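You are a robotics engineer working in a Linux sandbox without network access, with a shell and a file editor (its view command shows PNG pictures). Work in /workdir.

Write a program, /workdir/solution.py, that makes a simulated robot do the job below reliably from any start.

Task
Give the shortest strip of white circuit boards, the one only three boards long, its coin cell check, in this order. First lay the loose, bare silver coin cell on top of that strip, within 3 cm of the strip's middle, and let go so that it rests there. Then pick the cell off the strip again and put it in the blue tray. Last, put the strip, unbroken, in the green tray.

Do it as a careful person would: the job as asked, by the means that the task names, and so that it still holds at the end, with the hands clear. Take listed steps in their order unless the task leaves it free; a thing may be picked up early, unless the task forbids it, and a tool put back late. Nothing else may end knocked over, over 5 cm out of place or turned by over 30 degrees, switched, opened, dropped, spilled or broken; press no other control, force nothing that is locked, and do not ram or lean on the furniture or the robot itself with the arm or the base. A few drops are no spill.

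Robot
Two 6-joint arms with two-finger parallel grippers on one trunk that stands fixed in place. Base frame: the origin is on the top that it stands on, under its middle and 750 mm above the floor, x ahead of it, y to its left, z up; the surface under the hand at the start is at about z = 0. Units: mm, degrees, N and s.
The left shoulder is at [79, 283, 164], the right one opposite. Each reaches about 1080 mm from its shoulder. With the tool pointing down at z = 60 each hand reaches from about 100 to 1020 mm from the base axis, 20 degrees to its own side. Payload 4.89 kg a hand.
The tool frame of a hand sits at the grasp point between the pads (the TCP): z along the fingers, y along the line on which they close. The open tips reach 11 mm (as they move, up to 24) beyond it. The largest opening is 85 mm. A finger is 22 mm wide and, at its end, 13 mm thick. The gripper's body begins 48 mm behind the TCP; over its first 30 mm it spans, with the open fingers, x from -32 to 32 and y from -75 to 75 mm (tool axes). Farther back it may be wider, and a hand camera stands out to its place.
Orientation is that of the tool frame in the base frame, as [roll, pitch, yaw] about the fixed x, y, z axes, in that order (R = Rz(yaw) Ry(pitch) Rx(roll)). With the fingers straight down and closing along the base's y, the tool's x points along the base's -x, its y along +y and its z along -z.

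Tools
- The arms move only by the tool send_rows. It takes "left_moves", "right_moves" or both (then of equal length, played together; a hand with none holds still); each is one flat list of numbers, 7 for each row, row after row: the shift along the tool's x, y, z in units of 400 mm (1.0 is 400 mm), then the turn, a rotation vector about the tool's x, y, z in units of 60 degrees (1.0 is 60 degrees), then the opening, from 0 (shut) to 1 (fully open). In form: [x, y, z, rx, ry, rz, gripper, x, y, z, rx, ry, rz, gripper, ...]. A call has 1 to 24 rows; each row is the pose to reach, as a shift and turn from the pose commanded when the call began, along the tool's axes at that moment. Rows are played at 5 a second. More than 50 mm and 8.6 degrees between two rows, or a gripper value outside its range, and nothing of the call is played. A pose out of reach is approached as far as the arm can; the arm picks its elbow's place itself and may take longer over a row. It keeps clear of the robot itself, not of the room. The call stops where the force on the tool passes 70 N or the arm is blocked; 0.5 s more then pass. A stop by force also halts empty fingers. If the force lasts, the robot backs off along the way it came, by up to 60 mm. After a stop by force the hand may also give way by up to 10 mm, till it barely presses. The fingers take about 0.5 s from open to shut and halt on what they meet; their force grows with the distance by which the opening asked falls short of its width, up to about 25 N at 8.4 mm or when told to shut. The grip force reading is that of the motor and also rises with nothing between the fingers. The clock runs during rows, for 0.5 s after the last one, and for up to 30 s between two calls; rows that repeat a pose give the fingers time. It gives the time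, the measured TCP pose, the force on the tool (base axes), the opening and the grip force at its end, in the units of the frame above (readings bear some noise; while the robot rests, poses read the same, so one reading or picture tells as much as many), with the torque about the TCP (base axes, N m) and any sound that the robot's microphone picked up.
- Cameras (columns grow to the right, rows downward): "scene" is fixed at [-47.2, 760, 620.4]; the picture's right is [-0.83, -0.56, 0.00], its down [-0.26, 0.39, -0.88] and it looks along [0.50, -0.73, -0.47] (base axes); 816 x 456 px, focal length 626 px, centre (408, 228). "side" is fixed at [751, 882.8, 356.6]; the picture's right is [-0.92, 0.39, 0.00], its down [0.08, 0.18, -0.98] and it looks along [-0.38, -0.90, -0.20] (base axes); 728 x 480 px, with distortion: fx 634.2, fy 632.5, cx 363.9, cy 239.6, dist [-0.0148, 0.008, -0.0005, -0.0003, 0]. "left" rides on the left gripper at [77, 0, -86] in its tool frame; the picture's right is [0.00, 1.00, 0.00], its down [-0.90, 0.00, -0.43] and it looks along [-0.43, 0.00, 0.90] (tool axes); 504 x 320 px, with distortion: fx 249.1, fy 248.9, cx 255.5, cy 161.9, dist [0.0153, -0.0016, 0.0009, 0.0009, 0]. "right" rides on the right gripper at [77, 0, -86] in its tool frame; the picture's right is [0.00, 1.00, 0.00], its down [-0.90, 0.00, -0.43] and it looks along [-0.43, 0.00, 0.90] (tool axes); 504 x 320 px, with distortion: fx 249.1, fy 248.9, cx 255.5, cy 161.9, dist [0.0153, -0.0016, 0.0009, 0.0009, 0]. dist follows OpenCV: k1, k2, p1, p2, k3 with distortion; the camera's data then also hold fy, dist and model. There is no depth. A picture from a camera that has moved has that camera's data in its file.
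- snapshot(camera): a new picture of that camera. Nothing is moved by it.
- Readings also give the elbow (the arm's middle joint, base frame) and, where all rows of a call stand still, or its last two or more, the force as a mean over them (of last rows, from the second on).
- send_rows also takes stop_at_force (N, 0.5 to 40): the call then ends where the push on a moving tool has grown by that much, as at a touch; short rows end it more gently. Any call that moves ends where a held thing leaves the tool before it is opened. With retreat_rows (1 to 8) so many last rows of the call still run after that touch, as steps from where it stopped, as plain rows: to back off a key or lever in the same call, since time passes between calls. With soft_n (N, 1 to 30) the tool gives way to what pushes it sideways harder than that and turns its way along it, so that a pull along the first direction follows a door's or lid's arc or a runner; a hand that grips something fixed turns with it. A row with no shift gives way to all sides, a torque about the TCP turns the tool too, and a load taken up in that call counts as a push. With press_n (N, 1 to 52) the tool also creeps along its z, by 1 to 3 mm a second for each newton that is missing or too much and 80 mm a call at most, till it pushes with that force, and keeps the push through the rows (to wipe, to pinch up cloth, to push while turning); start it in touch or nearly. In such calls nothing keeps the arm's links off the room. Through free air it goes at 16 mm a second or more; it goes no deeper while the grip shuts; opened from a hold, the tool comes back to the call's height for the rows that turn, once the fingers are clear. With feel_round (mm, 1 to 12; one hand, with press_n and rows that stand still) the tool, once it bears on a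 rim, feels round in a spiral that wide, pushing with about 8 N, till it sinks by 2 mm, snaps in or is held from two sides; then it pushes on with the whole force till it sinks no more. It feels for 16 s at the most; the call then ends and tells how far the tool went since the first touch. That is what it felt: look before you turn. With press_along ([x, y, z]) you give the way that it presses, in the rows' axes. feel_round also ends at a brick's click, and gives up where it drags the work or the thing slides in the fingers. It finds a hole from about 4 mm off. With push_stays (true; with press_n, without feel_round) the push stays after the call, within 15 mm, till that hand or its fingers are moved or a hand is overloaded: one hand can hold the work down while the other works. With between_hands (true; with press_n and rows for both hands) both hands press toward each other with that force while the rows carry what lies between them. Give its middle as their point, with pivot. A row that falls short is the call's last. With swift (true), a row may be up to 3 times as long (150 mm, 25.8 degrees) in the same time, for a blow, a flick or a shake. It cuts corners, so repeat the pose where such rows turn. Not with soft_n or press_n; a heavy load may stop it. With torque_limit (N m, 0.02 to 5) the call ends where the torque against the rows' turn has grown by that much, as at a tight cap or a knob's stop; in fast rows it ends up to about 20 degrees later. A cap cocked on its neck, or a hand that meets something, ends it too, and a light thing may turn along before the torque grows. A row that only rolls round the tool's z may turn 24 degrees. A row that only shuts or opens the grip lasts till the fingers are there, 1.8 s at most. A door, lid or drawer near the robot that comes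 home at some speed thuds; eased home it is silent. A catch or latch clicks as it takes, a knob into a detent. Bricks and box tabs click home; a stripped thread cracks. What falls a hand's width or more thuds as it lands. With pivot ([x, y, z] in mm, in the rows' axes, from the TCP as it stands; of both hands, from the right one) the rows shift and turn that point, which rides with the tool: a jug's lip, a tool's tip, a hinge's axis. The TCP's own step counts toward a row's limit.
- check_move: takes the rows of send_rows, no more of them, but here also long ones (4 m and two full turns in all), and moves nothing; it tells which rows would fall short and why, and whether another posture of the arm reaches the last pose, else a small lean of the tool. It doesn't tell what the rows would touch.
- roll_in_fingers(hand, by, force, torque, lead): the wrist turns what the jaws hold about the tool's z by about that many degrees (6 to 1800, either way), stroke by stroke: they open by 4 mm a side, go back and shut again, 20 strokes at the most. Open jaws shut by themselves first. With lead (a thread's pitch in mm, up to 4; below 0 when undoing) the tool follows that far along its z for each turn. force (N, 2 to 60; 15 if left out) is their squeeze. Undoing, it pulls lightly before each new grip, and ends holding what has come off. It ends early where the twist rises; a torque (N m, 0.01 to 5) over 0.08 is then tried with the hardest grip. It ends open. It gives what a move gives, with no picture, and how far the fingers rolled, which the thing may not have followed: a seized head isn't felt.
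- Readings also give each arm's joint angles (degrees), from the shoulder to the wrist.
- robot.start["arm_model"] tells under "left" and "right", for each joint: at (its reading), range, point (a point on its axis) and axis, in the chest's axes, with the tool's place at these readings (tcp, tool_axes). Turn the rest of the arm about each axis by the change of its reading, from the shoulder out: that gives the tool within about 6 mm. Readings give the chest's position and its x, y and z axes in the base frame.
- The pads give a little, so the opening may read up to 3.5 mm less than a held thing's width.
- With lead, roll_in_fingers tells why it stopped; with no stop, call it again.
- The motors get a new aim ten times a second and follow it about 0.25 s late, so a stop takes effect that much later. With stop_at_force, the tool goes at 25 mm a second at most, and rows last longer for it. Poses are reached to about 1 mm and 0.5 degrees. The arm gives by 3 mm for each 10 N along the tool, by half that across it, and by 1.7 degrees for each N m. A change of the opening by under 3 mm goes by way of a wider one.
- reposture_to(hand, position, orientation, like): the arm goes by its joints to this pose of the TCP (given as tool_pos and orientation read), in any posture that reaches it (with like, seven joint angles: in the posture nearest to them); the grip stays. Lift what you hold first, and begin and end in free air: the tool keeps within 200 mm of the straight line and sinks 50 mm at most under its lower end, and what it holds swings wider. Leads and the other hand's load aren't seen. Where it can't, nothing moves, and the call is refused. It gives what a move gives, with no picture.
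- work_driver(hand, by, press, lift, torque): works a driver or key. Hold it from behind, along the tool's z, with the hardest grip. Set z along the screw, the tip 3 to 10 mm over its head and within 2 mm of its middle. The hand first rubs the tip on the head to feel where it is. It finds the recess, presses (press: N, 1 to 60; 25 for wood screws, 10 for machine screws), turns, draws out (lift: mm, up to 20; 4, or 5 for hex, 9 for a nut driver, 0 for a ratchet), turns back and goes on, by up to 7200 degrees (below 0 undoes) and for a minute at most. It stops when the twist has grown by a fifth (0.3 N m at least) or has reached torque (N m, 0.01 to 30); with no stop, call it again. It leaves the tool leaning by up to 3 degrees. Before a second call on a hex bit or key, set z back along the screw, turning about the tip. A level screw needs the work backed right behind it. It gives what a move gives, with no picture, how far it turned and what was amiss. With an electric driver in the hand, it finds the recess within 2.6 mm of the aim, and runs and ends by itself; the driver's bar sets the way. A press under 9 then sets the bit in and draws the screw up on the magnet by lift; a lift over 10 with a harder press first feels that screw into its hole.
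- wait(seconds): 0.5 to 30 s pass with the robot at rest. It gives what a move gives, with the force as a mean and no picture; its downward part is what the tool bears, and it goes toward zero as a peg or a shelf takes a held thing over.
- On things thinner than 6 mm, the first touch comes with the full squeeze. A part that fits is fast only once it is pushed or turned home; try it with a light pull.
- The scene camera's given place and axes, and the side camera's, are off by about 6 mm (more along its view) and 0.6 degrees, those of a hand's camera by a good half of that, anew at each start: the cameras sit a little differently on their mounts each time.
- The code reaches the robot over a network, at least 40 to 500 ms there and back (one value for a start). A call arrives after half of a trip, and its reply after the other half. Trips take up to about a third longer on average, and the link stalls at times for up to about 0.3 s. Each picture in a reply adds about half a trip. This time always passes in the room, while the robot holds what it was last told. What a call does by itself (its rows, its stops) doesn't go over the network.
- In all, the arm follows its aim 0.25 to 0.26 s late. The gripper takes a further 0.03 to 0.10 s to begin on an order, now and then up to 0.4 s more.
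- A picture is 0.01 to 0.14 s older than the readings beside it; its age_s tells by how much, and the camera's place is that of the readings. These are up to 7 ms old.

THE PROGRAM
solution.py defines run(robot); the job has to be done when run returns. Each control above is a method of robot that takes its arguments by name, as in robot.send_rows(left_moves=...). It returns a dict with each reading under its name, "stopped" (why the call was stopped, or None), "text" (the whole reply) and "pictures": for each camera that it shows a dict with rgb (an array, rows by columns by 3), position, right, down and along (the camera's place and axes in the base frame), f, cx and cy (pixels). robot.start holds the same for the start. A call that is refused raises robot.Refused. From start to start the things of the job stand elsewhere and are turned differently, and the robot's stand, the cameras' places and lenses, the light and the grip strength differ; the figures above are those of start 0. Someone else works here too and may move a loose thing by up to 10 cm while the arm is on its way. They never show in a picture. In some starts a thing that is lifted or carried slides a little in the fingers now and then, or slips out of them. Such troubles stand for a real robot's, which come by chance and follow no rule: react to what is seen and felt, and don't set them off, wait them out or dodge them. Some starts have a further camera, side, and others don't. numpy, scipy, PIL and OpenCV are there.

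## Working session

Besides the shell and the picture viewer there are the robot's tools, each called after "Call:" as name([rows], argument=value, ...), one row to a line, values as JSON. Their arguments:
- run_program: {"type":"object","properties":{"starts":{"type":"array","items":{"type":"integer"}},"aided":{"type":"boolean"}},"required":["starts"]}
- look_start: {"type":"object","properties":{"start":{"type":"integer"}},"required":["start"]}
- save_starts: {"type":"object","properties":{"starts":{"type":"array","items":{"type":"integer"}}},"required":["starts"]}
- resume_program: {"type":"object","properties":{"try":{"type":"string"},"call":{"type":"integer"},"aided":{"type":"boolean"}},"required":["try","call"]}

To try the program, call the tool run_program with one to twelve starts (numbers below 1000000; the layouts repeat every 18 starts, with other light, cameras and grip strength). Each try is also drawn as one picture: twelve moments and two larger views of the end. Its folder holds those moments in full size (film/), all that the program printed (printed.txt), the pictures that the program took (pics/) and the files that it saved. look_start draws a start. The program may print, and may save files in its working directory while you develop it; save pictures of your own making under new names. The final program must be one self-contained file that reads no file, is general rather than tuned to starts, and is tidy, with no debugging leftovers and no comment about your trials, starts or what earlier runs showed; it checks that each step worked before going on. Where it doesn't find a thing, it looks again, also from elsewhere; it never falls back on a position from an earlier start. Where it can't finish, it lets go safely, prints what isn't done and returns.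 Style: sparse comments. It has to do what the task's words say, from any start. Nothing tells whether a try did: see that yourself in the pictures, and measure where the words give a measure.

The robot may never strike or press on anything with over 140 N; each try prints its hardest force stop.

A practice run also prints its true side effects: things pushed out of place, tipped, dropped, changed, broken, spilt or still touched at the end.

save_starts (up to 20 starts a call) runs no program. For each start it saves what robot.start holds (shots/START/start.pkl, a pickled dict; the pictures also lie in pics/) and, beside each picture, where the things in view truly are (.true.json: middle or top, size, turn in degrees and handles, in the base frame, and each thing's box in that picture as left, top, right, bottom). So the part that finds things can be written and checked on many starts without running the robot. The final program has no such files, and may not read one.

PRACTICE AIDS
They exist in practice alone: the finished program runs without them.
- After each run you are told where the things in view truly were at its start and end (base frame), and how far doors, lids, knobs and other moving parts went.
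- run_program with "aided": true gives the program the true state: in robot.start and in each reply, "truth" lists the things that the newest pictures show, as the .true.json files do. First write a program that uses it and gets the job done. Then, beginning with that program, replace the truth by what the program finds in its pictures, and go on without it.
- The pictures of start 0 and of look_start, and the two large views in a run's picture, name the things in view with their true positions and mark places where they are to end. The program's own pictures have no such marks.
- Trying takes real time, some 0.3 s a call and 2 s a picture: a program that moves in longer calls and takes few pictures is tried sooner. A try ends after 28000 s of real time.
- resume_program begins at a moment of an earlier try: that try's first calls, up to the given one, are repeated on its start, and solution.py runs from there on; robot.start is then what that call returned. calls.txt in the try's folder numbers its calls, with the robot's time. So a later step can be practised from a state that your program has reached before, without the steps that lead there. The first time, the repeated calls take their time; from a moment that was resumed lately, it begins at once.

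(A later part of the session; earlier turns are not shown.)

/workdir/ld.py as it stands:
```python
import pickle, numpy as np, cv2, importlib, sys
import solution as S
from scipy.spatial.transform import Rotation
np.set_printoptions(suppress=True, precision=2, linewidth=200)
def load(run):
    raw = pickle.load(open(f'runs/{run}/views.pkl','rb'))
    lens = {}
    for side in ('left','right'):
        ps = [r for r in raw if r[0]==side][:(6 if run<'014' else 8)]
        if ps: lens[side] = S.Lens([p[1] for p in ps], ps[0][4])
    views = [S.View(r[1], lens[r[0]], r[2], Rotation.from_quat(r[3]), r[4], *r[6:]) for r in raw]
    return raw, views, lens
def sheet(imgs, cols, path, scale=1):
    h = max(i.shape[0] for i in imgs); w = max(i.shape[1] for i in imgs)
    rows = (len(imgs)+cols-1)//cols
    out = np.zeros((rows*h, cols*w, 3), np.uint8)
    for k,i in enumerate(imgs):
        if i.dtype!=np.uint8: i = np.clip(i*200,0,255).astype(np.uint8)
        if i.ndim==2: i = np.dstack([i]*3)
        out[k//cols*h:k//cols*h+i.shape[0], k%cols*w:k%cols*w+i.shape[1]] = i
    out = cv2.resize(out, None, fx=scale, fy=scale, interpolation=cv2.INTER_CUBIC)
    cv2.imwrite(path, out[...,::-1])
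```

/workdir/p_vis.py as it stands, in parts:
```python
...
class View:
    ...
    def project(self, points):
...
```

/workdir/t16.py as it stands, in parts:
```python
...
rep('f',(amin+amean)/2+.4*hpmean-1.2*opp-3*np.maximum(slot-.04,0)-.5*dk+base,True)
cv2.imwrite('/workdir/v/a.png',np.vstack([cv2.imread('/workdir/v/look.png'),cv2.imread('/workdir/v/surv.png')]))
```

Call:
run_program(starts=[18,19,20,21,22,23,24,25,26,27,28,32], aided=true)

```text
start 18: the program ran to its end; ended at 234 s after 115 calls; force stops 0; side effects: none; picture: runs/014_start18/film.png
truly, at the start (base frame, mm): coin cell middle [279.0, 102.0, 2.0], turned 171.0 degrees; shortest circuit board strip middle [510.0, 87.0, 3.0], turned 9.0 degrees; parts tray middle [645.0, -120.0, 18.0], turned 90.0 degrees; parts tray middle [625.0, 50.0, 18.0], turned 90.0 degrees; camera rig middle [564.0, 327.0, 22.0], turned 90.0 degrees; camera lead middle [495.0, 296.0, 3.0]; camera lead middle [466.0, 365.0, 12.0]; camera lead middle [464.0, 353.0, 11.0]; camera lead middle [680.0, 220.0, 3.0]; camera lead middle [473.0, 369.0, 3.0]; clipper lever middle [575.0, -215.0, 7.0], turned to -0.0 degrees (shut 0.0, open 35.0); bundled lead middle [431.0, 294.0, 11.0], turned 90.0 degrees; nail clipper middle [574.0, -216.0, 3.0], turned to 0.0 degrees (shut -100.0, open 100.0); record button middle [385.0, 383.0, 42.0], slid to -0.0 (shut 0.0, open 2.0); key bunch middle [562.0, -249.0, 2.0], turned 90.0 degrees; small circuit board middle [443.0, 221.0, 3.0], turned -155.0 degrees
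truly, at the end (base frame, mm): coin cell middle [645.0, -123.0, 6.0], turned 0.0 degrees; shortest circuit board strip middle [625.0, 49.0, 7.0], turned 0.0 degrees; parts tray middle [645.0, -120.0, 18.0], turned 90.0 degrees; parts tray middle [625.0, 50.0, 18.0], turned 90.0 degrees; clipper lever middle [575.0, -215.0, 7.0], turned to -0.0 degrees (shut 0.0, open 35.0); nail clipper middle [574.0, -216.0, 3.0], turned to 0.0 degrees (shut -100.0, open 100.0); door key middle [585.0, -238.0, 1.0], turned to 0.0 degrees (shut -100.0, open 100.0); key bunch middle [562.0, -249.0, 2.0], turned 90.0 degrees; parts tray middle [410.0, -610.0, 18.0], turned 87.0 degrees; plastic pry pick middle [569.0, -271.0, 2.0], turned 90.0 degrees; mobile phone middle [609.0, -304.0, 5.0], turned 122.0 degrees; camera lead plug middle [689.0, 120.0, 3.0], turned 90.0 degrees; strip of 14 circuit boards middle [372.0, -286.0, 3.0], turned -93.0 degrees; strip of 13 circuit boards middle [385.0, -257.0, 9.0], turned 88.0 degrees; strip of 13 circuit boards middle [387.0, -246.0, 15.0], turned -94.0 degrees; strip of 14 circuit boards middle [393.0, -250.0, 3.0], turned -92.0 degrees
truly, parts that move: clipper lever turns from 0 (shut) to 35 (open) degrees: -0 at the start, -0 to -0 on the way, -0 at the end; nail clipper turns from -100 (shut) to 100 (open) degrees: 0 at the start, 0 to 0 on the way, 0 at the end; record button slides from 0 (shut) to 2 (open) mm: -0 at the start, -0 to -0 on the way, -0 at the end; door key turns from -100 (shut) to 100 (open) degrees: 0 at the start, 0 to 0 on the way, 0 at the end; fan rotor turns from 0 (shut) to 360 (open) degrees: 0 at the start, 0 to 0 on the way, 0 at the end; socket switch turns from -11 (shut) to 11 (open) degrees: -11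 at the start, -11 to -11 on the way, -11 at the end
Done: the cell was laid on the strip and is in the blue tray; the strip is in the green tray.

start 19: the program ran to its end; ended at 464 s after 198 calls; force stops 0; side effects: none; picture: runs/014_start19/film.png
truly, at the start (base frame, mm): coin cell middle [466.0, 83.0, 2.0], turned 146.0 degrees; shortest circuit board strip middle [560.0, -13.0, 3.0], turned 9.0 degrees; parts tray middle [695.0, -220.0, 18.0], turned 90.0 degrees; parts tray middle [675.0, -50.0, 18.0], turned 90.0 degrees; camera rig middle [614.0, 227.0, 22.0], turned 90.0 degrees; record button middle [435.0, 283.0, 42.0], slid to -0.0 (shut 0.0, open 2.0); camera lead middle [516.0, 265.0, 12.0]; camera lead middle [514.0, 253.0, 11.0]; camera lead middle [545.0, 196.0, 3.0]; camera lead middle [523.0, 269.0, 3.0]; bundled lead middle [481.0, 194.0, 11.0], turned 90.0 degrees; recorder box middle [439.0, 282.0, 21.0], turned 70.0 degrees; strip of 14 circuit boards middle [423.0, -251.0, 17.0], turned -82.0 degrees; strip of 13 circuit boards middle [416.0, -318.0, 27.0], turned 74.0 degrees; strip of 15 circuit boards middle [431.0, -248.0, 9.0], turned -87.0 degrees; strip of 14 circuit boards middle [429.0, -310.0, 16.0], turned -91.0 degrees
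truly, at the end (base frame, mm): coin cell middle [459.0, -30.0, 10.0], turned -57.0 degrees; shortest circuit board strip middle [560.0, -13.0, 3.0], turned 9.0 degrees; parts tray middle [695.0, -220.0, 18.0], turned 90.0 degrees; parts tray middle [675.0, -50.0, 18.0], turned 90.0 degrees; camera lead plug middle [739.0, 20.0, 3.0], turned 90.0 degrees; camera lead middle [730.0, 120.0, 3.0]; camera rig middle [614.0, 227.0, 22.0], turned 90.0 degrees; small circuit board middle [493.0, 121.0, 3.0], turned -155.0 degrees; fume fan middle [413.0, 15.0, 60.0], turned 92.0 degrees; fan rotor middle [412.0, 15.0, 60.0], turned to 0.0 degrees (shut 0.0, open 360.0); strip of 14 circuit boards middle [422.0, -386.0, 3.0], turned -93.0 degrees; strip of 13 circuit boards middle [437.0, -346.0, 15.0], turned -94.0 degrees; strip of 13 circuit boards middle [435.0, -357.0, 9.0], turned 88.0 degrees; strip of 13 circuit boards middle [416.0, -318.0, 27.0], turned 74.0 degrees; strip of 14 circuit boards middle [443.0, -350.0, 3.0], turned -92.0 degrees; bundled lead middle [481.0, 194.0, 11.0], turned 90.0 degrees
truly, parts that move: record button slides from 0 (shut) to 2 (open) mm: -0 at the start, -0 to -0 on the way, -0 at the end; tester arm turns from -40 (shut) to 0 (open) degrees: -40 at the start, -40 to -40 on the way, -40 at the end; clipper lever turns from 0 (shut) to 35 (open) degrees: -0 at the start, -0 to -0 on the way, -0 at the end; nail clipper turns from -100 (shut) to 100 (open) degrees: 0 at the start, 0 to 0 on the way, 0 at the end; door key turns from -100 (shut) to 100 (open) degrees: 0 at the start, 0 to 0 on the way, 0 at the end; fan rotor turns from 0 (shut) to 360 (open) degrees: 0 at the start, 0 to 0 on the way, 0 at the end; socket switch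 turns from -11 (shut) to 11 (open) degrees: -11 at the start, -11 to -11 on the way, -11 at the end; meter needle turns from 0 (shut) to 86 (open) degrees: -0 at the start, -0 to -0 on the way, -0 at the end
The cell slipped out of the fingers.
Stopped: the cell is nowhere to be seen. Not done: lay the cell on the strip; put the cell in the blue tray; put the strip in the green tray; see that the cell is still in the blue tray.

start 20: the program ran to its end; ended at 249 s after 113 calls; force stops 0; side effects: none; picture: runs/014_start20/film.png
truly, at the start (base frame, mm): coin cell middle [534.0, 16.0, 2.0], turned 98.0 degrees; shortest circuit board strip middle [560.0, 87.0, 3.0], turned 9.0 degrees; parts tray middle [695.0, -120.0, 18.0], turned 90.0 degrees; parts tray middle [675.0, 50.0, 18.0], turned 90.0 degrees; strip of 13 circuit boards middle [416.0, -218.0, 27.0], turned 74.0 degrees; strip of 14 circuit boards middle [429.0, -210.0, 16.0], turned -91.0 degrees; strip of 13 circuit boards middle [437.0, -246.0, 15.0], turned -94.0 degrees; strip of 14 circuit boards middle [423.0, -151.0, 17.0], turned -82.0 degrees; strip of 14 circuit boards middle [440.0, -215.0, 9.0], turned 91.0 degrees; strip of 15 circuit boards middle [442.0, -208.0, 3.0], turned -89.0 degrees; strip of 15 circuit boards middle [442.0, -171.0, 4.0], turned -87.0 degrees; strip of 14 circuit boards middle [421.0, -181.0, 12.0], turned 94.0 degrees; strip of 11 circuit boards middle [395.0, -182.0, 23.0], turned 87.0 degrees; strip of 15 circuit boards middle [431.0, -148.0, 9.0], turned -87.0 degrees; clipper lever middle [625.0, -215.0, 7.0], turned to -0.0 degrees (shut 0.0, open 35.0); strip of 13 circuit boards middle [435.0, -257.0, 9.0], turned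 88.0 degrees
truly, at the end (base frame, mm): coin cell middle [695.0, -122.0, 6.0], turned 89.0 degrees; shortest circuit board strip middle [674.0, 48.0, 7.0], turned 0.0 degrees; parts tray middle [695.0, -120.0, 18.0], turned 90.0 degrees; parts tray middle [675.0, 50.0, 18.0], turned 90.0 degrees; record button middle [435.0, 383.0, 42.0], slid to -0.0 (shut 0.0, open 2.0); clipper lever middle [625.0, -215.0, 7.0], turned to -0.0 degrees (shut 0.0, open 35.0); nail clipper middle [624.0, -216.0, 3.0], turned to 0.0 degrees (shut -100.0, open 100.0); door key middle [635.0, -238.0, 1.0], turned to 0.0 degrees (shut -100.0, open 100.0); recorder box middle [439.0, 382.0, 21.0], turned 70.0 degrees; power bank lead middle [414.0, 454.0, 6.0]; strip of 7 circuit boards middle [491.0, 574.0, 22.0], turned -127.0 degrees; key bunch middle [612.0, -249.0, 2.0], turned 90.0 degrees; strip of 13 circuit boards middle [526.0, 552.0, 16.0], turned -123.0 degrees; strip of 10 circuit boards middle [537.0, 474.0, 9.0], turned -125.0 degrees; plastic pry pick middle [619.0, -271.0, 2.0], turned 90.0 degrees; strip of 13 circuit boards middle [544.0, 540.0, 9.0], turned -125.0 degrees
truly, parts that move: clipper lever turns from 0 (shut) to 35 (open) degrees: -0 at the start, -0 to -0 on the way, -0 at the end; record button slides from 0 (shut) to 2 (open) mm: -0 at the start, -0 to -0 on the way, -0 at the end; door key turns from -100 (shut) to 100 (open) degrees: 0 at the start, 0 to 0 on the way, 0 at the end; nail clipper turns from -100 (shut) to 100 (open) degrees: 0 at the start, 0 to 0 on the way, 0 at the end; fan rotor turns from 0 (shut) to 360 (open) degrees: 0 at the start, 0 to 0 on the way, 0 at the end; socket switch turns from -11 (shut) to 11 (open) degrees: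 -11 at the start, -11 to -11 on the way, -11 at the end; key link turns from -80 (shut) to 80 (open) degrees: 0 at the start, 0 to 0 on the way, 0 at the end
Done: the cell was laid on the strip and is in the blue tray; the strip is in the green tray.

start 21: the program ran to its end; ended at 254 s after 113 calls; force stops 0; side effects: none; picture: runs/014_start21/film.png
truly, at the start (base frame, mm): coin cell middle [487.0, 202.0, 2.0], turned 47.0 degrees; shortest circuit board strip middle [560.0, 137.0, 3.0], turned 9.0 degrees; parts tray middle [695.0, -70.0, 18.0], turned 90.0 degrees; parts tray middle [675.0, 100.0, 18.0], turned 90.0 degrees; clipper lever middle [625.0, -165.0, 7.0], turned to -0.0 degrees (shut 0.0, open 35.0); nail clipper middle [624.0, -166.0, 3.0], turned to 0.0 degrees (shut -100.0, open 100.0); door key middle [635.0, -188.0, 1.0], turned to 0.0 degrees (shut -100.0, open 100.0); key bunch middle [612.0, -199.0, 2.0], turned 90.0 degrees; plastic pry pick middle [619.0, -221.0, 2.0], turned 90.0 degrees; mobile phone middle [659.0, -254.0, 5.0], turned 122.0 degrees; record button middle [435.0, 433.0, 42.0], slid to -0.0 (shut 0.0, open 2.0); camera rig middle [614.0, 377.0, 22.0], turned 90.0 degrees; bundled lead middle [481.0, 344.0, 11.0], turned 90.0 degrees; camera lead middle [545.0, 346.0, 3.0]; camera lead middle [514.0, 403.0, 11.0]; strip of 13 circuit boards middle [437.0, -196.0, 15.0], turned -94.0 degrees
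truly, at the end (base frame, mm): coin cell middle [694.0, -70.0, 6.0], turned 38.0 degrees; shortest circuit board strip middle [674.0, 100.0, 7.0], turned 0.0 degrees; parts tray middle [695.0, -70.0, 18.0], turned 90.0 degrees; parts tray middle [675.0, 100.0, 18.0], turned 90.0 degrees; clipper lever middle [625.0, -165.0, 7.0], turned to -0.0 degrees (shut 0.0, open 35.0); parts tray middle [460.0, -560.0, 18.0], turned 87.0 degrees; nail clipper middle [624.0, -166.0, 3.0], turned to 0.0 degrees (shut -100.0, open 100.0); door key middle [635.0, -188.0, 1.0], turned to 0.0 degrees (shut -100.0, open 100.0); key bunch middle [612.0, -199.0, 2.0], turned 90.0 degrees; plastic pry pick middle [619.0, -221.0, 2.0], turned 90.0 degrees; mobile phone middle [659.0, -254.0, 5.0], turned 122.0 degrees; camera lead plug middle [739.0, 170.0, 3.0], turned 90.0 degrees; strip of 15 circuit boards middle [442.0, -121.0, 4.0], turned -87.0 degrees; strip of 14 circuit boards middle [422.0, -236.0, 3.0], turned -93.0 degrees; strip of 15 circuit boards middle [431.0, -98.0, 9.0], turned -87.0 degrees; strip of 14 circuit boards middle [423.0, -101.0, 17.0], turned -82.0 degrees
truly, parts that move: clipper lever turns from 0 (shut) to 35 (open) degrees: -0 at the start, -0 to -0 on the way, -0 at the end; nail clipper turns from -100 (shut) to 100 (open) degrees: 0 at the start, 0 to 0 on the way, 0 at the end; door key turns from -100 (shut) to 100 (open) degrees: 0 at the start, 0 to 0 on the way, 0 at the end; record button slides from 0 (shut) to 2 (open) mm: -0 at the start, -0 to -0 on the way, -0 at the end; fan rotor turns from 0 (shut) to 360 (open) degrees: 0 at the start, 0 to 0 on the way, 0 at the end; socket switch turns from -11 (shut) to 11 (open) degrees: -11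 at the start, -11 to -11 on the way, -11 at the end; key link turns from -80 (shut) to 80 (open) degrees: 0 at the start, 0 to 0 on the way, 0 at the end
Done: the cell was laid on the strip and is in the blue tray; the strip is in the green tray.

start 22: the program ran to its end; ended at 306 s after 156 calls; force stops 0; side effects: none; picture: runs/014_start22/film.png
truly, at the start (base frame, mm): coin cell middle [585.0, 310.0, 2.0], turned -26.0 degrees; shortest circuit board strip middle [510.0, 187.0, 3.0], turned 9.0 degrees; parts tray middle [645.0, -20.0, 18.0], turned 90.0 degrees; parts tray middle [625.0, 150.0, 18.0], turned 90.0 degrees; clipper lever middle [575.0, -115.0, 7.0], turned to -0.0 degrees (shut 0.0, open 35.0); nail clipper middle [574.0, -116.0, 3.0], turned to 0.0 degrees (shut -100.0, open 100.0); door key middle [585.0, -138.0, 1.0], turned to 0.0 degrees (shut -100.0, open 100.0); key bunch middle [562.0, -149.0, 2.0], turned 90.0 degrees; plastic pry pick middle [569.0, -171.0, 2.0], turned 90.0 degrees; camera rig middle [564.0, 427.0, 22.0], turned 90.0 degrees; mobile phone middle [609.0, -204.0, 5.0], turned 122.0 degrees; camera lead middle [680.0, 320.0, 3.0]; strip of 14 circuit boards middle [379.0, -110.0, 16.0], turned -91.0 degrees; strip of 13 circuit boards middle [366.0, -118.0, 27.0], turned 74.0 degrees; strip of 14 circuit boards middle [373.0, -51.0, 17.0], turned -82.0 degrees; strip of 15 circuit boards middle [392.0, -71.0, 4.0], turned -87.0 degrees
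truly, at the end (base frame, mm): coin cell middle [642.0, -21.0, 6.0], turned -95.0 degrees; shortest circuit board strip middle [624.0, 149.0, 7.0], turned 0.0 degrees; parts tray middle [645.0, -20.0, 18.0], turned 90.0 degrees; parts tray middle [625.0, 150.0, 18.0], turned 90.0 degrees; parts tray middle [410.0, -510.0, 18.0], turned 87.0 degrees; clipper lever middle [575.0, -115.0, 7.0], turned to -0.0 degrees (shut 0.0, open 35.0); nail clipper middle [574.0, -116.0, 3.0], turned to 0.0 degrees (shut -100.0, open 100.0); door key middle [585.0, -138.0, 1.0], turned to 0.0 degrees (shut -100.0, open 100.0); key bunch middle [562.0, -149.0, 2.0], turned 90.0 degrees; plastic pry pick middle [569.0, -171.0, 2.0], turned 90.0 degrees; mobile phone middle [609.0, -204.0, 5.0], turned 122.0 degrees; camera lead plug middle [689.0, 220.0, 3.0], turned 90.0 degrees; strip of 15 circuit boards middle [392.0, -71.0, 4.0], turned -87.0 degrees; strip of 15 circuit boards middle [381.0, -48.0, 9.0], turned -87.0 degrees; strip of 14 circuit boards middle [373.0, -51.0, 17.0], turned -82.0 degrees; strip of 14 circuit boards middle [383.0, -27.0, 3.0], turned -82.0 degrees
truly, parts that move: clipper lever turns from 0 (shut) to 35 (open) degrees: -0 at the start, -0 to -0 on the way, -0 at the end; nail clipper turns from -100 (shut) to 100 (open) degrees: 0 at the start, 0 to 0 on the way, 0 at the end; door key turns from -100 (shut) to 100 (open) degrees: 0 at the start, 0 to 0 on the way, 0 at the end; record button slides from 0 (shut) to 2 (open) mm: -0 at the start, -0 to -0 on the way, -0 at the end; fan rotor turns from 0 (shut) to 360 (open) degrees: 0 at the start, 0 to 0 on the way, 0 at the end; socket switch turns from -11 (shut) to 11 (open) degrees: -11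 at the start, -11 to -11 on the way, -11 at the end; key link turns from -80 (shut) to 80 (open) degrees: 0 at the start, 0 to 0 on the way, 0 at the end
Done: the cell was laid on the strip and is in the blue tray; the strip is in the green tray.

start 23: the program ran to its end; ended at 235 s after 111 calls; force stops 0; side effects: none; picture: runs/014_start23/film.png
truly, at the start (base frame, mm): coin cell middle [594.0, 148.0, 2.0], turned -103.0 degrees; shortest circuit board strip middle [560.0, 87.0, 3.0], turned 9.0 degrees; parts tray middle [695.0, -120.0, 18.0], turned 90.0 degrees; parts tray middle [675.0, 50.0, 18.0], turned 90.0 degrees; camera rig middle [614.0, 327.0, 22.0], turned 90.0 degrees; small circuit board middle [493.0, 221.0, 3.0], turned -155.0 degrees; camera lead middle [545.0, 296.0, 3.0]; fume fan middle [413.0, 115.0, 60.0], turned 92.0 degrees; fan rotor middle [412.0, 115.0, 60.0], turned to 0.0 degrees (shut 0.0, open 360.0); bundled lead middle [481.0, 294.0, 11.0], turned 90.0 degrees; strip of 13 circuit boards middle [416.0, -218.0, 27.0], turned 74.0 degrees; strip of 14 circuit boards middle [423.0, -151.0, 17.0], turned -82.0 degrees; strip of 14 circuit boards middle [429.0, -210.0, 16.0], turned -91.0 degrees; camera lead middle [514.0, 353.0, 11.0]; strip of 13 circuit boards middle [437.0, -246.0, 15.0], turned -94.0 degrees; strip of 15 circuit boards middle [442.0, -171.0, 4.0], turned -87.0 degrees
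truly, at the end (base frame, mm): coin cell middle [693.0, -122.0, 6.0], turned -174.0 degrees; shortest circuit board strip middle [675.0, 46.0, 7.0], turned 0.0 degrees; parts tray middle [695.0, -119.0, 18.0], turned 90.0 degrees; parts tray middle [675.0, 50.0, 18.0], turned 90.0 degrees; record button middle [435.0, 383.0, 42.0], slid to -0.0 (shut 0.0, open 2.0); clipper lever middle [625.0, -215.0, 7.0], turned to -0.0 degrees (shut 0.0, open 35.0); nail clipper middle [624.0, -216.0, 3.0], turned to 0.0 degrees (shut -100.0, open 100.0); door key middle [635.0, -238.0, 1.0], turned to 0.0 degrees (shut -100.0, open 100.0); recorder box middle [439.0, 382.0, 21.0], turned 70.0 degrees; power bank lead middle [414.0, 454.0, 6.0]; strip of 10 circuit boards middle [537.0, 474.0, 9.0], turned -125.0 degrees; key bunch middle [612.0, -249.0, 2.0], turned 90.0 degrees; plastic pry pick middle [619.0, -271.0, 2.0], turned 90.0 degrees; strip of 12 circuit boards middle [555.0, 462.0, 3.0], turned -123.0 degrees; camera lead middle [516.0, 365.0, 12.0]; mobile phone middle [659.0, -304.0, 5.0], turned 122.0 degrees
truly, parts that move: fan rotor turns from 0 (shut) to 360 (open) degrees: 0 at the start, 0 to 0 on the way, 0 at the end; record button slides from 0 (shut) to 2 (open) mm: -0 at the start, -0 to -0 on the way, -0 at the end; clipper lever turns from 0 (shut) to 35 (open) degrees: -0 at the start, -0 to -0 on the way, -0 at the end; door key turns from -100 (shut) to 100 (open) degrees: 0 at the start, 0 to 0 on the way, 0 at the end; nail clipper turns from -100 (shut) to 100 (open) degrees: 0 at the start, 0 to 0 on the way, 0 at the end; socket switch turns from -11 (shut) to 11 (open) degrees: -11 at the start, -11 to -11 on the way, -11 at the end;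 key link turns from -80 (shut) to 80 (open) degrees: 0 at the start, 0 to 0 on the way, 0 at the end
Done: the cell was laid on the strip and is in the blue tray; the strip is in the green tray.

start 24: the program ran to its end; ended at 241 s after 113 calls; force stops 0; side effects: none; picture: runs/014_start24/film.png
truly, at the start (base frame, mm): coin cell middle [501.0, 112.0, 2.0], turned 46.0 degrees; shortest circuit board strip middle [560.0, 87.0, 3.0], turned 9.0 degrees; parts tray middle [695.0, -120.0, 18.0], turned 90.0 degrees; parts tray middle [675.0, 50.0, 18.0], turned 90.0 degrees; camera rig middle [614.0, 327.0, 22.0], turned 90.0 degrees; camera lead middle [545.0, 296.0, 3.0]; small circuit board middle [493.0, 221.0, 3.0], turned -155.0 degrees; bundled lead middle [481.0, 294.0, 11.0], turned 90.0 degrees; fume fan middle [413.0, 115.0, 60.0], turned 92.0 degrees; fan rotor middle [412.0, 115.0, 60.0], turned to 0.0 degrees (shut 0.0, open 360.0); camera lead middle [514.0, 353.0, 11.0]; camera lead middle [516.0, 365.0, 12.0]; record button middle [435.0, 383.0, 42.0], slid to -0.0 (shut 0.0, open 2.0); camera lead middle [523.0, 369.0, 3.0]; recorder box middle [439.0, 382.0, 21.0], turned 70.0 degrees; camera lead middle [730.0, 220.0, 3.0]
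truly, at the end (base frame, mm): coin cell middle [693.0, -118.0, 6.0], turned 25.0 degrees; shortest circuit board strip middle [675.0, 50.0, 7.0], turned 0.0 degrees; parts tray middle [695.0, -120.0, 18.0], turned 90.0 degrees; parts tray middle [675.0, 50.0, 18.0], turned 90.0 degrees; record button middle [435.0, 383.0, 42.0], slid to -0.0 (shut 0.0, open 2.0); clipper lever middle [625.0, -215.0, 7.0], turned to -0.0 degrees (shut 0.0, open 35.0); nail clipper middle [624.0, -216.0, 3.0], turned to 0.0 degrees (shut -100.0, open 100.0); door key middle [635.0, -238.0, 1.0], turned to 0.0 degrees (shut -100.0, open 100.0); recorder box middle [439.0, 382.0, 21.0], turned 70.0 degrees; power bank lead middle [414.0, 454.0, 6.0]; strip of 7 circuit boards middle [491.0, 574.0, 22.0], turned -127.0 degrees; key bunch middle [612.0, -249.0, 2.0], turned 90.0 degrees; strip of 13 circuit boards middle [526.0, 552.0, 16.0], turned -123.0 degrees; strip of 10 circuit boards middle [537.0, 474.0, 9.0], turned -125.0 degrees; plastic pry pick middle [619.0, -271.0, 2.0], turned 90.0 degrees; strip of 13 circuit boards middle [544.0, 540.0, 9.0], turned -125.0 degrees
truly, parts that move: fan rotor turns from 0 (shut) to 360 (open) degrees: 0 at the start, 0 to 0 on the way, 0 at the end; record button slides from 0 (shut) to 2 (open) mm: -0 at the start, -0 to -0 on the way, -0 at the end; clipper lever turns from 0 (shut) to 35 (open) degrees: -0 at the start, -0 to -0 on the way, -0 at the end; door key turns from -100 (shut) to 100 (open) degrees: 0 at the start, 0 to 0 on the way, 0 at the end; nail clipper turns from -100 (shut) to 100 (open) degrees: 0 at the start, 0 to 0 on the way, 0 at the end; socket switch turns from -11 (shut) to 11 (open) degrees: -11 at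 the start, -11 to -11 on the way, -11 at the end; key link turns from -80 (shut) to 80 (open) degrees: 0 at the start, 0 to 0 on the way, 0 at the end
Done: the cell was laid on the strip and is in the blue tray; the strip is in the green tray.

start 25: the program ran to its end; ended at 262 s after 113 calls; force stops 0; side effects: none; picture: runs/014_start25/film.png
truly, at the start (base frame, mm): coin cell middle [515.0, 57.0, 2.0], turned -154.0 degrees; shortest circuit board strip middle [560.0, 87.0, 3.0], turned 9.0 degrees; parts tray middle [695.0, -120.0, 18.0], turned 90.0 degrees; parts tray middle [675.0, 50.0, 18.0], turned 90.0 degrees; fume fan middle [413.0, 115.0, 60.0], turned 92.0 degrees; fan rotor middle [412.0, 115.0, 60.0], turned to 0.0 degrees (shut 0.0, open 360.0); small circuit board middle [493.0, 221.0, 3.0], turned -155.0 degrees; bundled lead middle [481.0, 294.0, 11.0], turned 90.0 degrees; camera lead middle [545.0, 296.0, 3.0]; camera rig middle [614.0, 327.0, 22.0], turned 90.0 degrees; camera lead middle [514.0, 353.0, 11.0]; record button middle [435.0, 383.0, 42.0], slid to -0.0 (shut 0.0, open 2.0); camera lead middle [516.0, 365.0, 12.0]; camera lead middle [523.0, 369.0, 3.0]; recorder box middle [439.0, 382.0, 21.0], turned 70.0 degrees; fan cord middle [330.0, 249.0, 24.0]
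truly, at the end (base frame, mm): coin cell middle [695.0, -121.0, 6.0], turned 178.0 degrees; shortest circuit board strip middle [675.0, 47.0, 7.0], turned 0.0 degrees; parts tray middle [695.0, -120.0, 18.0], turned 90.0 degrees; parts tray middle [675.0, 50.0, 18.0], turned 90.0 degrees; record button middle [435.0, 383.0, 42.0], slid to -0.0 (shut 0.0, open 2.0); clipper lever middle [625.0, -215.0, 7.0], turned to -0.0 degrees (shut 0.0, open 35.0); nail clipper middle [624.0, -216.0, 3.0], turned to 0.0 degrees (shut -100.0, open 100.0); recorder box middle [439.0, 382.0, 21.0], turned 70.0 degrees; power bank lead middle [414.0, 454.0, 6.0]; door key middle [635.0, -238.0, 1.0], turned to 0.0 degrees (shut -100.0, open 100.0); strip of 7 circuit boards middle [491.0, 574.0, 22.0], turned -127.0 degrees; strip of 13 circuit boards middle [526.0, 552.0, 16.0], turned -123.0 degrees; strip of 10 circuit boards middle [537.0, 474.0, 9.0], turned -125.0 degrees; key bunch middle [612.0, -249.0, 2.0], turned 90.0 degrees; strip of 13 circuit boards middle [544.0, 540.0, 9.0], turned -125.0 degrees; plastic pry pick middle [619.0, -271.0, 2.0], turned 90.0 degrees
truly, parts that move: fan rotor turns from 0 (shut) to 360 (open) degrees: 0 at the start, 0 to 0 on the way, 0 at the end; record button slides from 0 (shut) to 2 (open) mm: -0 at the start, -0 to -0 on the way, -0 at the end; clipper lever turns from 0 (shut) to 35 (open) degrees: -0 at the start, -0 to -0 on the way, -0 at the end; nail clipper turns from -100 (shut) to 100 (open) degrees: 0 at the start, 0 to 0 on the way, 0 at the end; door key turns from -100 (shut) to 100 (open) degrees: 0 at the start, 0 to 0 on the way, 0 at the end; socket switch turns from -11 (shut) to 11 (open) degrees: -11 at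 the start, -11 to -11 on the way, -11 at the end; key link turns from -80 (shut) to 80 (open) degrees: 0 at the start, 0 to 0 on the way, 0 at the end
Done: the cell was laid on the strip and is in the blue tray; the strip is in the green tray.

start 26: the program ran to its end; ended at 253 s after 128 calls; force stops 0; side effects: none; picture: runs/014_start26/film.png
truly, at the start (base frame, mm): coin cell middle [574.0, 187.0, 2.0], turned -26.0 degrees; shortest circuit board strip middle [510.0, 87.0, 3.0], turned 9.0 degrees; parts tray middle [645.0, -120.0, 18.0], turned 90.0 degrees; parts tray middle [625.0, 50.0, 18.0], turned 90.0 degrees; camera rig middle [564.0, 327.0, 22.0], turned 90.0 degrees; camera lead middle [495.0, 296.0, 3.0]; camera lead middle [466.0, 365.0, 12.0]; camera lead middle [464.0, 353.0, 11.0]; camera lead middle [473.0, 369.0, 3.0]; record button middle [385.0, 383.0, 42.0], slid to -0.0 (shut 0.0, open 2.0); bundled lead middle [431.0, 294.0, 11.0], turned 90.0 degrees; strip of 12 circuit boards middle [505.0, 462.0, 3.0], turned -123.0 degrees; strip of 10 circuit boards middle [487.0, 474.0, 9.0], turned -125.0 degrees; camera lead middle [680.0, 220.0, 3.0]; recorder box middle [389.0, 382.0, 21.0], turned 70.0 degrees; small circuit board middle [443.0, 221.0, 3.0], turned -155.0 degrees
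truly, at the end (base frame, mm): coin cell middle [645.0, -119.0, 6.0], turned 115.0 degrees; shortest circuit board strip middle [625.0, 51.0, 7.0], turned -1.0 degrees; parts tray middle [645.0, -120.0, 18.0], turned 90.0 degrees; parts tray middle [625.0, 49.0, 18.0], turned 90.0 degrees; clipper lever middle [575.0, -215.0, 7.0], turned to -0.0 degrees (shut 0.0, open 35.0); nail clipper middle [574.0, -216.0, 3.0], turned to 0.0 degrees (shut -100.0, open 100.0); door key middle [585.0, -238.0, 1.0], turned to 0.0 degrees (shut -100.0, open 100.0); key bunch middle [562.0, -249.0, 2.0], turned 90.0 degrees; parts tray middle [410.0, -610.0, 18.0], turned 87.0 degrees; plastic pry pick middle [569.0, -271.0, 2.0], turned 90.0 degrees; mobile phone middle [609.0, -304.0, 5.0], turned 122.0 degrees; strip of 14 circuit boards middle [372.0, -286.0, 3.0], turned -93.0 degrees; camera lead plug middle [689.0, 120.0, 3.0], turned 90.0 degrees; strip of 13 circuit boards middle [385.0, -257.0, 9.0], turned 88.0 degrees; strip of 13 circuit boards middle [387.0, -246.0, 15.0], turned -94.0 degrees; strip of 14 circuit boards middle [393.0, -250.0, 3.0], turned -92.0 degrees
truly, parts that move: record button slides from 0 (shut) to 2 (open) mm: -0 at the start, -0 to -0 on the way, -0 at the end; door key turns from -100 (shut) to 100 (open) degrees: 0 at the start, 0 to 0 on the way, 0 at the end; clipper lever turns from 0 (shut) to 35 (open) degrees: -0 at the start, -0 to -0 on the way, -0 at the end; nail clipper turns from -100 (shut) to 100 (open) degrees: 0 at the start, 0 to 0 on the way, 0 at the end; fan rotor turns from 0 (shut) to 360 (open) degrees: 0 at the start, 0 to 0 on the way, 0 at the end; socket switch turns from -11 (shut) to 11 (open) degrees: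 -11 at the start, -11 to -11 on the way, -11 at the end; key link turns from -80 (shut) to 80 (open) degrees: 0 at the start, 0 to 0 on the way, 0 at the end
The cell slipped out of the fingers.
Done: the cell was laid on the strip and is in the blue tray; the strip is in the green tray.

start 27: the program ran to its end; ended at 276 s after 131 calls; force stops 0; side effects: none; picture: runs/014_start27/film.png
truly, at the start (base frame, mm): coin cell middle [610.0, 204.0, 2.0], turned 124.0 degrees; shortest circuit board strip middle [560.0, 87.0, 3.0], turned 9.0 degrees; parts tray middle [695.0, -120.0, 18.0], turned 90.0 degrees; parts tray middle [675.0, 50.0, 18.0], turned 90.0 degrees; camera rig middle [614.0, 327.0, 22.0], turned 90.0 degrees; camera lead middle [545.0, 296.0, 3.0]; camera lead middle [516.0, 365.0, 12.0]; camera lead middle [514.0, 353.0, 11.0]; camera lead middle [523.0, 369.0, 3.0]; record button middle [435.0, 383.0, 42.0], slid to -0.0 (shut 0.0, open 2.0); bundled lead middle [481.0, 294.0, 11.0], turned 90.0 degrees; strip of 13 circuit boards middle [416.0, -218.0, 27.0], turned 74.0 degrees; strip of 14 circuit boards middle [429.0, -210.0, 16.0], turned -91.0 degrees; recorder box middle [439.0, 382.0, 21.0], turned 70.0 degrees; strip of 14 circuit boards middle [423.0, -151.0, 17.0], turned -82.0 degrees; strip of 13 circuit boards middle [437.0, -246.0, 15.0], turned -94.0 degrees
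truly, at the end (base frame, mm): coin cell middle [694.0, -119.0, 6.0], turned 70.0 degrees; shortest circuit board strip middle [676.0, 49.0, 7.0], turned 0.0 degrees; parts tray middle [695.0, -120.0, 18.0], turned 90.0 degrees; parts tray middle [675.0, 50.0, 18.0], turned 90.0 degrees; record button middle [435.0, 383.0, 42.0], slid to -0.0 (shut 0.0, open 2.0); clipper lever middle [625.0, -215.0, 7.0], turned to -0.0 degrees (shut 0.0, open 35.0); nail clipper middle [624.0, -216.0, 3.0], turned to 0.0 degrees (shut -100.0, open 100.0); door key middle [635.0, -238.0, 1.0], turned to 0.0 degrees (shut -100.0, open 100.0); recorder box middle [439.0, 382.0, 21.0], turned 70.0 degrees; power bank lead middle [414.0, 454.0, 6.0]; strip of 7 circuit boards middle [491.0, 574.0, 22.0], turned -127.0 degrees; key bunch middle [612.0, -249.0, 2.0], turned 90.0 degrees; strip of 13 circuit boards middle [526.0, 552.0, 16.0], turned -123.0 degrees; strip of 10 circuit boards middle [537.0, 474.0, 9.0], turned -125.0 degrees; plastic pry pick middle [619.0, -271.0, 2.0], turned 90.0 degrees; strip of 13 circuit boards middle [544.0, 540.0, 9.0], turned -125.0 degrees
truly, parts that move: record button slides from 0 (shut) to 2 (open) mm: -0 at the start, -0 to -0 on the way, -0 at the end; clipper lever turns from 0 (shut) to 35 (open) degrees: -0 at the start, -0 to -0 on the way, -0 at the end; door key turns from -100 (shut) to 100 (open) degrees: 0 at the start, 0 to 0 on the way, 0 at the end; nail clipper turns from -100 (shut) to 100 (open) degrees: 0 at the start, 0 to 0 on the way, 0 at the end; fan rotor turns from 0 (shut) to 360 (open) degrees: 0 at the start, 0 to 0 on the way, 0 at the end; socket switch turns from -11 (shut) to 11 (open) degrees: -11 at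 the start, -11 to -11 on the way, -11 at the end; key link turns from -80 (shut) to 80 (open) degrees: 0 at the start, 0 to 0 on the way, 0 at the end
The cell slipped out of the fingers.
Done: the cell was laid on the strip and is in the blue tray; the strip is in the green tray.

start 28: the program ran to its end; ended at 264 s after 111 calls; force stops 0; side effects: none; picture: runs/014_start28/film.png
truly, at the start (base frame, mm): coin cell middle [653.0, 132.0, 2.0], turned 143.0 degrees; shortest circuit board strip middle [560.0, -13.0, 3.0], turned 9.0 degrees; parts tray middle [695.0, -220.0, 18.0], turned 90.0 degrees; parts tray middle [675.0, -50.0, 18.0], turned 90.0 degrees; camera rig middle [614.0, 227.0, 22.0], turned 90.0 degrees; record button middle [435.0, 284.0, 42.0], slid to -0.0 (shut 0.0, open 2.0); strip of 14 circuit boards middle [423.0, -251.0, 17.0], turned -82.0 degrees; camera lead middle [516.0, 265.0, 12.0]; camera lead middle [514.0, 254.0, 11.0]; strip of 15 circuit boards middle [431.0, -248.0, 9.0], turned -87.0 degrees; camera lead middle [545.0, 197.0, 3.0]; strip of 14 circuit boards middle [433.0, -227.0, 3.0], turned -82.0 degrees; strip of 14 circuit boards middle [435.0, -191.0, 3.0], turned 100.0 degrees; strip of 11 circuit boards middle [399.0, -167.0, 16.0], turned 120.0 degrees; strip of 15 circuit boards middle [442.0, -271.0, 4.0], turned -87.0 degrees; bundled lead middle [481.0, 194.0, 11.0], turned 90.0 degrees
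truly, at the end (base frame, mm): coin cell middle [694.0, -219.0, 6.0], turned 43.0 degrees; shortest circuit board strip middle [675.0, -51.0, 7.0], turned 0.0 degrees; parts tray middle [695.0, -220.0, 18.0], turned 90.0 degrees; parts tray middle [675.0, -50.0, 18.0], turned 90.0 degrees; clipper lever middle [625.0, -315.0, 7.0], turned to -0.0 degrees (shut 0.0, open 35.0); strip of 7 circuit boards middle [491.0, 475.0, 22.0], turned -127.0 degrees; nail clipper middle [624.0, -316.0, 3.0], turned to 0.0 degrees (shut -100.0, open 100.0); door key middle [636.0, -337.0, 1.0], turned to 0.0 degrees (shut -100.0, open 100.0); strip of 13 circuit boards middle [526.0, 452.0, 16.0], turned -123.0 degrees; key bunch middle [613.0, -349.0, 2.0], turned 90.0 degrees; plastic pry pick middle [619.0, -371.0, 2.0], turned 90.0 degrees; strip of 13 circuit boards middle [543.0, 440.0, 9.0], turned -125.0 degrees; mobile phone middle [659.0, -404.0, 5.0], turned 122.0 degrees; power bank lead middle [414.0, 355.0, 6.0]; strip of 14 circuit boards middle [559.0, 469.0, 3.0], turned 54.0 degrees; strip of 14 circuit boards middle [553.0, 422.0, 3.0], turned -125.0 degrees
truly, parts that move: record button slides from 0 (shut) to 2 (open) mm: -0 at the start, -0 to -0 on the way, -0 at the end; clipper lever turns from 0 (shut) to 35 (open) degrees: -0 at the start, -0 to -0 on the way, -0 at the end; nail clipper turns from -100 (shut) to 100 (open) degrees: 0 at the start, 0 to 0 on the way, 0 at the end; door key turns from -100 (shut) to 100 (open) degrees: 0 at the start, 0 to 0 on the way, 0 at the end; fan rotor turns from 0 (shut) to 360 (open) degrees: 0 at the start, 0 to 0 on the way, 0 at the end; tester arm turns from -40 (shut) to 0 (open) degrees: -40 at the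 start, -40 to -40 on the way, -40 at the end; socket switch turns from -11 (shut) to 11 (open) degrees: -11 at the start, -11 to -11 on the way, -11 at the end; key link turns from -80 (shut) to 80 (open) degrees: 0 at the start, 0 to 0 on the way, 0 at the end
Done: the cell was laid on the strip and is in the blue tray; the strip is in the green tray.

start 32: the program ran to its end; ended at 241 s after 110 calls; force stops 0; side effects: none; picture: runs/014_start32/film.png
truly, at the start (base frame, mm): coin cell middle [593.0, 276.0, 2.0], turned 19.0 degrees; shortest circuit board strip middle [510.0, 137.0, 3.0], turned 9.0 degrees; parts tray middle [645.0, -70.0, 18.0], turned 90.0 degrees; parts tray middle [625.0, 100.0, 18.0], turned 90.0 degrees; camera rig middle [564.0, 377.0, 22.0], turned 90.0 degrees; camera lead middle [495.0, 346.0, 3.0]; camera lead middle [464.0, 403.0, 11.0]; camera lead middle [466.0, 415.0, 12.0]; clipper lever middle [575.0, -165.0, 7.0], turned to -0.0 degrees (shut 0.0, open 35.0); camera lead middle [473.0, 419.0, 3.0]; nail clipper middle [574.0, -166.0, 3.0], turned to 0.0 degrees (shut -100.0, open 100.0); door key middle [585.0, -188.0, 1.0], turned to 0.0 degrees (shut -100.0, open 100.0); bundled lead middle [431.0, 344.0, 11.0], turned 90.0 degrees; key bunch middle [562.0, -199.0, 2.0], turned 90.0 degrees; plastic pry pick middle [569.0, -221.0, 2.0], turned 90.0 degrees; small circuit board middle [443.0, 271.0, 3.0], turned -155.0 degrees
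truly, at the end (base frame, mm): coin cell middle [641.0, -67.0, 6.0], turned -91.0 degrees; shortest circuit board strip middle [625.0, 102.0, 7.0], turned 0.0 degrees; parts tray middle [645.0, -70.0, 18.0], turned 90.0 degrees; parts tray middle [625.0, 100.0, 18.0], turned 90.0 degrees; clipper lever middle [575.0, -165.0, 7.0], turned to -0.0 degrees (shut 0.0, open 35.0); nail clipper middle [574.0, -166.0, 3.0], turned to 0.0 degrees (shut -100.0, open 100.0); parts tray middle [410.0, -560.0, 18.0], turned 87.0 degrees; door key middle [585.0, -188.0, 1.0], turned to 0.0 degrees (shut -100.0, open 100.0); key bunch middle [562.0, -199.0, 2.0], turned 90.0 degrees; plastic pry pick middle [569.0, -221.0, 2.0], turned 90.0 degrees; mobile phone middle [609.0, -254.0, 5.0], turned 122.0 degrees; camera lead plug middle [689.0, 170.0, 3.0], turned 90.0 degrees; strip of 15 circuit boards middle [392.0, -121.0, 4.0], turned -87.0 degrees; strip of 15 circuit boards middle [381.0, -98.0, 9.0], turned -87.0 degrees; strip of 14 circuit boards middle [373.0, -101.0, 17.0], turned -82.0 degrees; strip of 14 circuit boards middle [383.0, -77.0, 3.0], turned -82.0 degrees
truly, parts that move: clipper lever turns from 0 (shut) to 35 (open) degrees: -0 at the start, -0 to -0 on the way, -0 at the end; nail clipper turns from -100 (shut) to 100 (open) degrees: 0 at the start, 0 to 0 on the way, 0 at the end; door key turns from -100 (shut) to 100 (open) degrees: 0 at the start, 0 to 0 on the way, 0 at the end; record button slides from 0 (shut) to 2 (open) mm: -0 at the start, -0 to -0 on the way, -0 at the end; fan rotor turns from 0 (shut) to 360 (open) degrees: 0 at the start, 0 to 0 on the way, 0 at the end; socket switch turns from -11 (shut) to 11 (open) degrees: -11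 at the start, -11 to -11 on the way, -11 at the end; key link turns from -80 (shut) to 80 (open) degrees: 0 at the start, 0 to 0 on the way, 0 at the end
Done: the cell was laid on the strip and is in the blue tray; the strip is in the green tray.
```

```bash
cd /workdir && python3 ev.py 014 | cut -c1-420; grep -B12 -A3 "left the tool" runs/014_start19/trace.txt | cut -c1-150; grep "TRUTH coin" runs/014_start19/trace.txt | tail -3; cat > /tmp/a.py <<'E'
import sys; sys.path.insert(0,'/workdir')
from ld import *
raw,views,lens=load('014_start19')
c=np.array([459,-30,10.]); ims=[]
for k,(r,v) in enumerate(zip(raw,views)):
    u=v.project(c)
    if k>18 and 40<u[0]<464 and 40<u[1]<250 and np.linalg.norm(v.position-c)<380:
        x,y=u.astype(int); im=np.ascontiguousarray(np.clip(v.rgb[y-40:y+40,x-40:x+40]*200,0,255).astype(np.uint8)); im=cv2.resize(im,None,fx=3,fy=3,interpolation=cv2.INTER_CUBIC); cv2.putText(im,str(k),(2,14),0,.5,(255,0,0)); ims.append(im)
sheet(ims[:12],6,'v/a.png',1.0)
E
python3 /tmp/a.py
```

```text
014_start18 strip110:0.71 cell110:0.85 cell8:0.34 strip12:0.58 strip8:0.66 | 
014_start19 strip110:0.73 cell110:0.86 cell8:0.52 | #38 G(-130,-18,8), #46 LEFT, #49 pick=F, #53 G(-170,-18,8), #63 LEFT, #72 see_cell 110=None, #74 see_cell 110=None, #76 see_cell 110=None, #78 see_cell 110=None, #80 see_cell 30=None, #82 see_cell 30=None, #82 survey (, #119 see_cell 30=None, #121 see_cell 30=None, #121 survey (, #157 see_cell 30=None, #159 see_cell 30=None, #159 survey (, #195 see_cell 30=None, #19
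014_start20 strip110:0.71 cell110:0.86 cell8:0.35 strip12:0.69 strip8:0.71 | 
014_start21 strip110:0.70 cell110:0.91 cell8:0.53 strip12:0.68 strip8:0.72 | #38 G(-170,0,-8)
014_start22 strip110:0.66 cell30:0.40 cell8:0.35 strip12:0.76 cell110:0.87 strip8:0.65 | #42 see_cell 30=None, #44 see_cell 30=None, #44 survey (, #82 see_cell 30=None, #84 G(70,0,-4)
014_start23 strip110:0.74 cell110:0.56 cell8:0.30 strip12:0.77 strip8:0.73 | 
014_start24 strip110:0.71 cell110:0.92 cell8:0.56 strip12:0.65 strip8:0.69 | #38 G(-160,0,-4)
014_start25 strip110:0.63 cell110:0.89 cell8:0.47 strip12:0.61 strip8:0.69 | #38 G(-150,0,-4)
014_start26 strip110:0.66 cell110:0.70 cell8:0.45 strip12:0.72 strip8:0.68 | #71 LEFT, #78 in_tray=F, #78 G(-40,0,4)
014_start27 strip110:0.70 cell30:0.51 cell8:0.20 cell110:0.63 strip12:0.79 strip8:0.73 | #38 G(120,0,-4), #49 LEFT, #56 cell  moved 67
014_start28 strip110:0.64 cell110:0.69 cell8:0.65 strip12:0.74 strip8:0.66 | 
014_start32 strip110:0.67 cell110:0.60 cell8:0.41 strip12:0.75 strip8:0.67 | 
  84.7 #38    pick (cell P(465.0,83.8 y0 s0.86) 0.0 G(-130,-18,8) .)
  89.7 #39      > l 13 [464.1, 80.1, 160.5] w 85.3 F 0.5 
  91.4 #40      > l 3 [464.1, 80.1, 160.5] w 32.7 F 0.6 
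  96.3 #41        > l 21 [462.8, 83.0, 61.5] w 32.7 F 0.4 
  97.8 #42        > l 4 [463.6, 83.2, 46.6] w 32.7 F 0.5 
  97.8 #42      descend ([465.   83.8] 22.0 G(-130,-18,8)) => (False 21.1)
  97.8 #43      snap 18
  97.8 #43      see_cell (. [465.   83.8] 8) => P(466.0,82.8 y0 s0.52)
 100.4 #44        > l 7 [465.3, 80.7, 36.0] w 32.7 F 0.4 
 100.4 #44      descend ([466.   82.8] 10.0 G(-130,-18,8)) => (False 10.5)
 102.8 #45        > l 10 [466.2, 81.6, 25.6] w 32.7 F 0.9 stopped in row 9 (left hand): the force on the tool changed by as much as was asked; the com
 102.8 #45      descend ([466.   82.8] -6.0 G(-130,-18,8)) => (True 0.1)
 105.8 #46      > l 9 [468.0, 81.3, 29.4] w 14.5 F 1.9 stopped in row 9 (left hand): the held thing left the tool; the commanded pose is now the measu
 105.8 #46      TRUTH coin cel [464.0, 85.0, 2.0] 147.0 0
 107.7 #47      > l 5 [468.0, 81.4, 29.3] w 33.7 F 0.0 
 109.4 #48      > l 5 [467.2, 80.8, 45.5] w 33.7 F 0.4 
--
 136.5 #59        > l 7 [462.0, 85.4, 36.3] w 33.1 F 0.6 
 136.5 #59      descend ([463.5  85. ] 10.0 G(-170,-18,8)) => (False 10.8)
 138.7 #60        > l 10 [463.2, 85.2, 25.4] w 33.5 F 0.6 stopped in row 8 (left hand): the force on the tool changed by as much as was asked; the com
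 138.7 #60      descend ([463.5  85. ] -6.0 G(-170,-18,8)) => (True -0.1)
 141.8 #61      > l 9 [463.2, 86.0, 26.2] w 19.5 F 2.5 
 141.8 #61      TRUTH coin cel [464.0, 86.0, 2.0] 147.0 0
 143.5 #62      > l 5 [461.7, 85.8, 35.9] w 19.5 F 0.3 
 143.5 #62      TRUTH coin cel [462.0, 86.0, 11.0] 147.0 0
 143.5 #62    pick  => True
 143.5 #62    lay_on_strip ()
 143.5 #62      put_yaw ([560. -14.] 6.0 [ 10. 190.]) => -170.0
 143.5 #62      carry ([535.4 -18.3] -170.0)
 145.2 #63        > l 6 [463.6, 84.9, 105.6] w 16.9 F 0.7 stopped in row 5 (left hand): the held thing left the tool; the commanded pose is now the me
 145.2 #63        TRUTH coin cel [479.0, -58.0, 10.0] 110.0 82
 147.3 #64        > l 7 [541.6, -15.5, 138.2] w 14.7 F -0.1 
 147.3 #64        TRUTH coin cel [459.0, -30.0, 10.0] -57.0 90
 143.5 #62      TRUTH coin cel [462.0, 86.0, 11.0] 147.0 0
 145.2 #63        TRUTH coin cel [479.0, -58.0, 10.0] 110.0 82
 147.3 #64        TRUTH coin cel [459.0, -30.0, 10.0] -57.0 90
```

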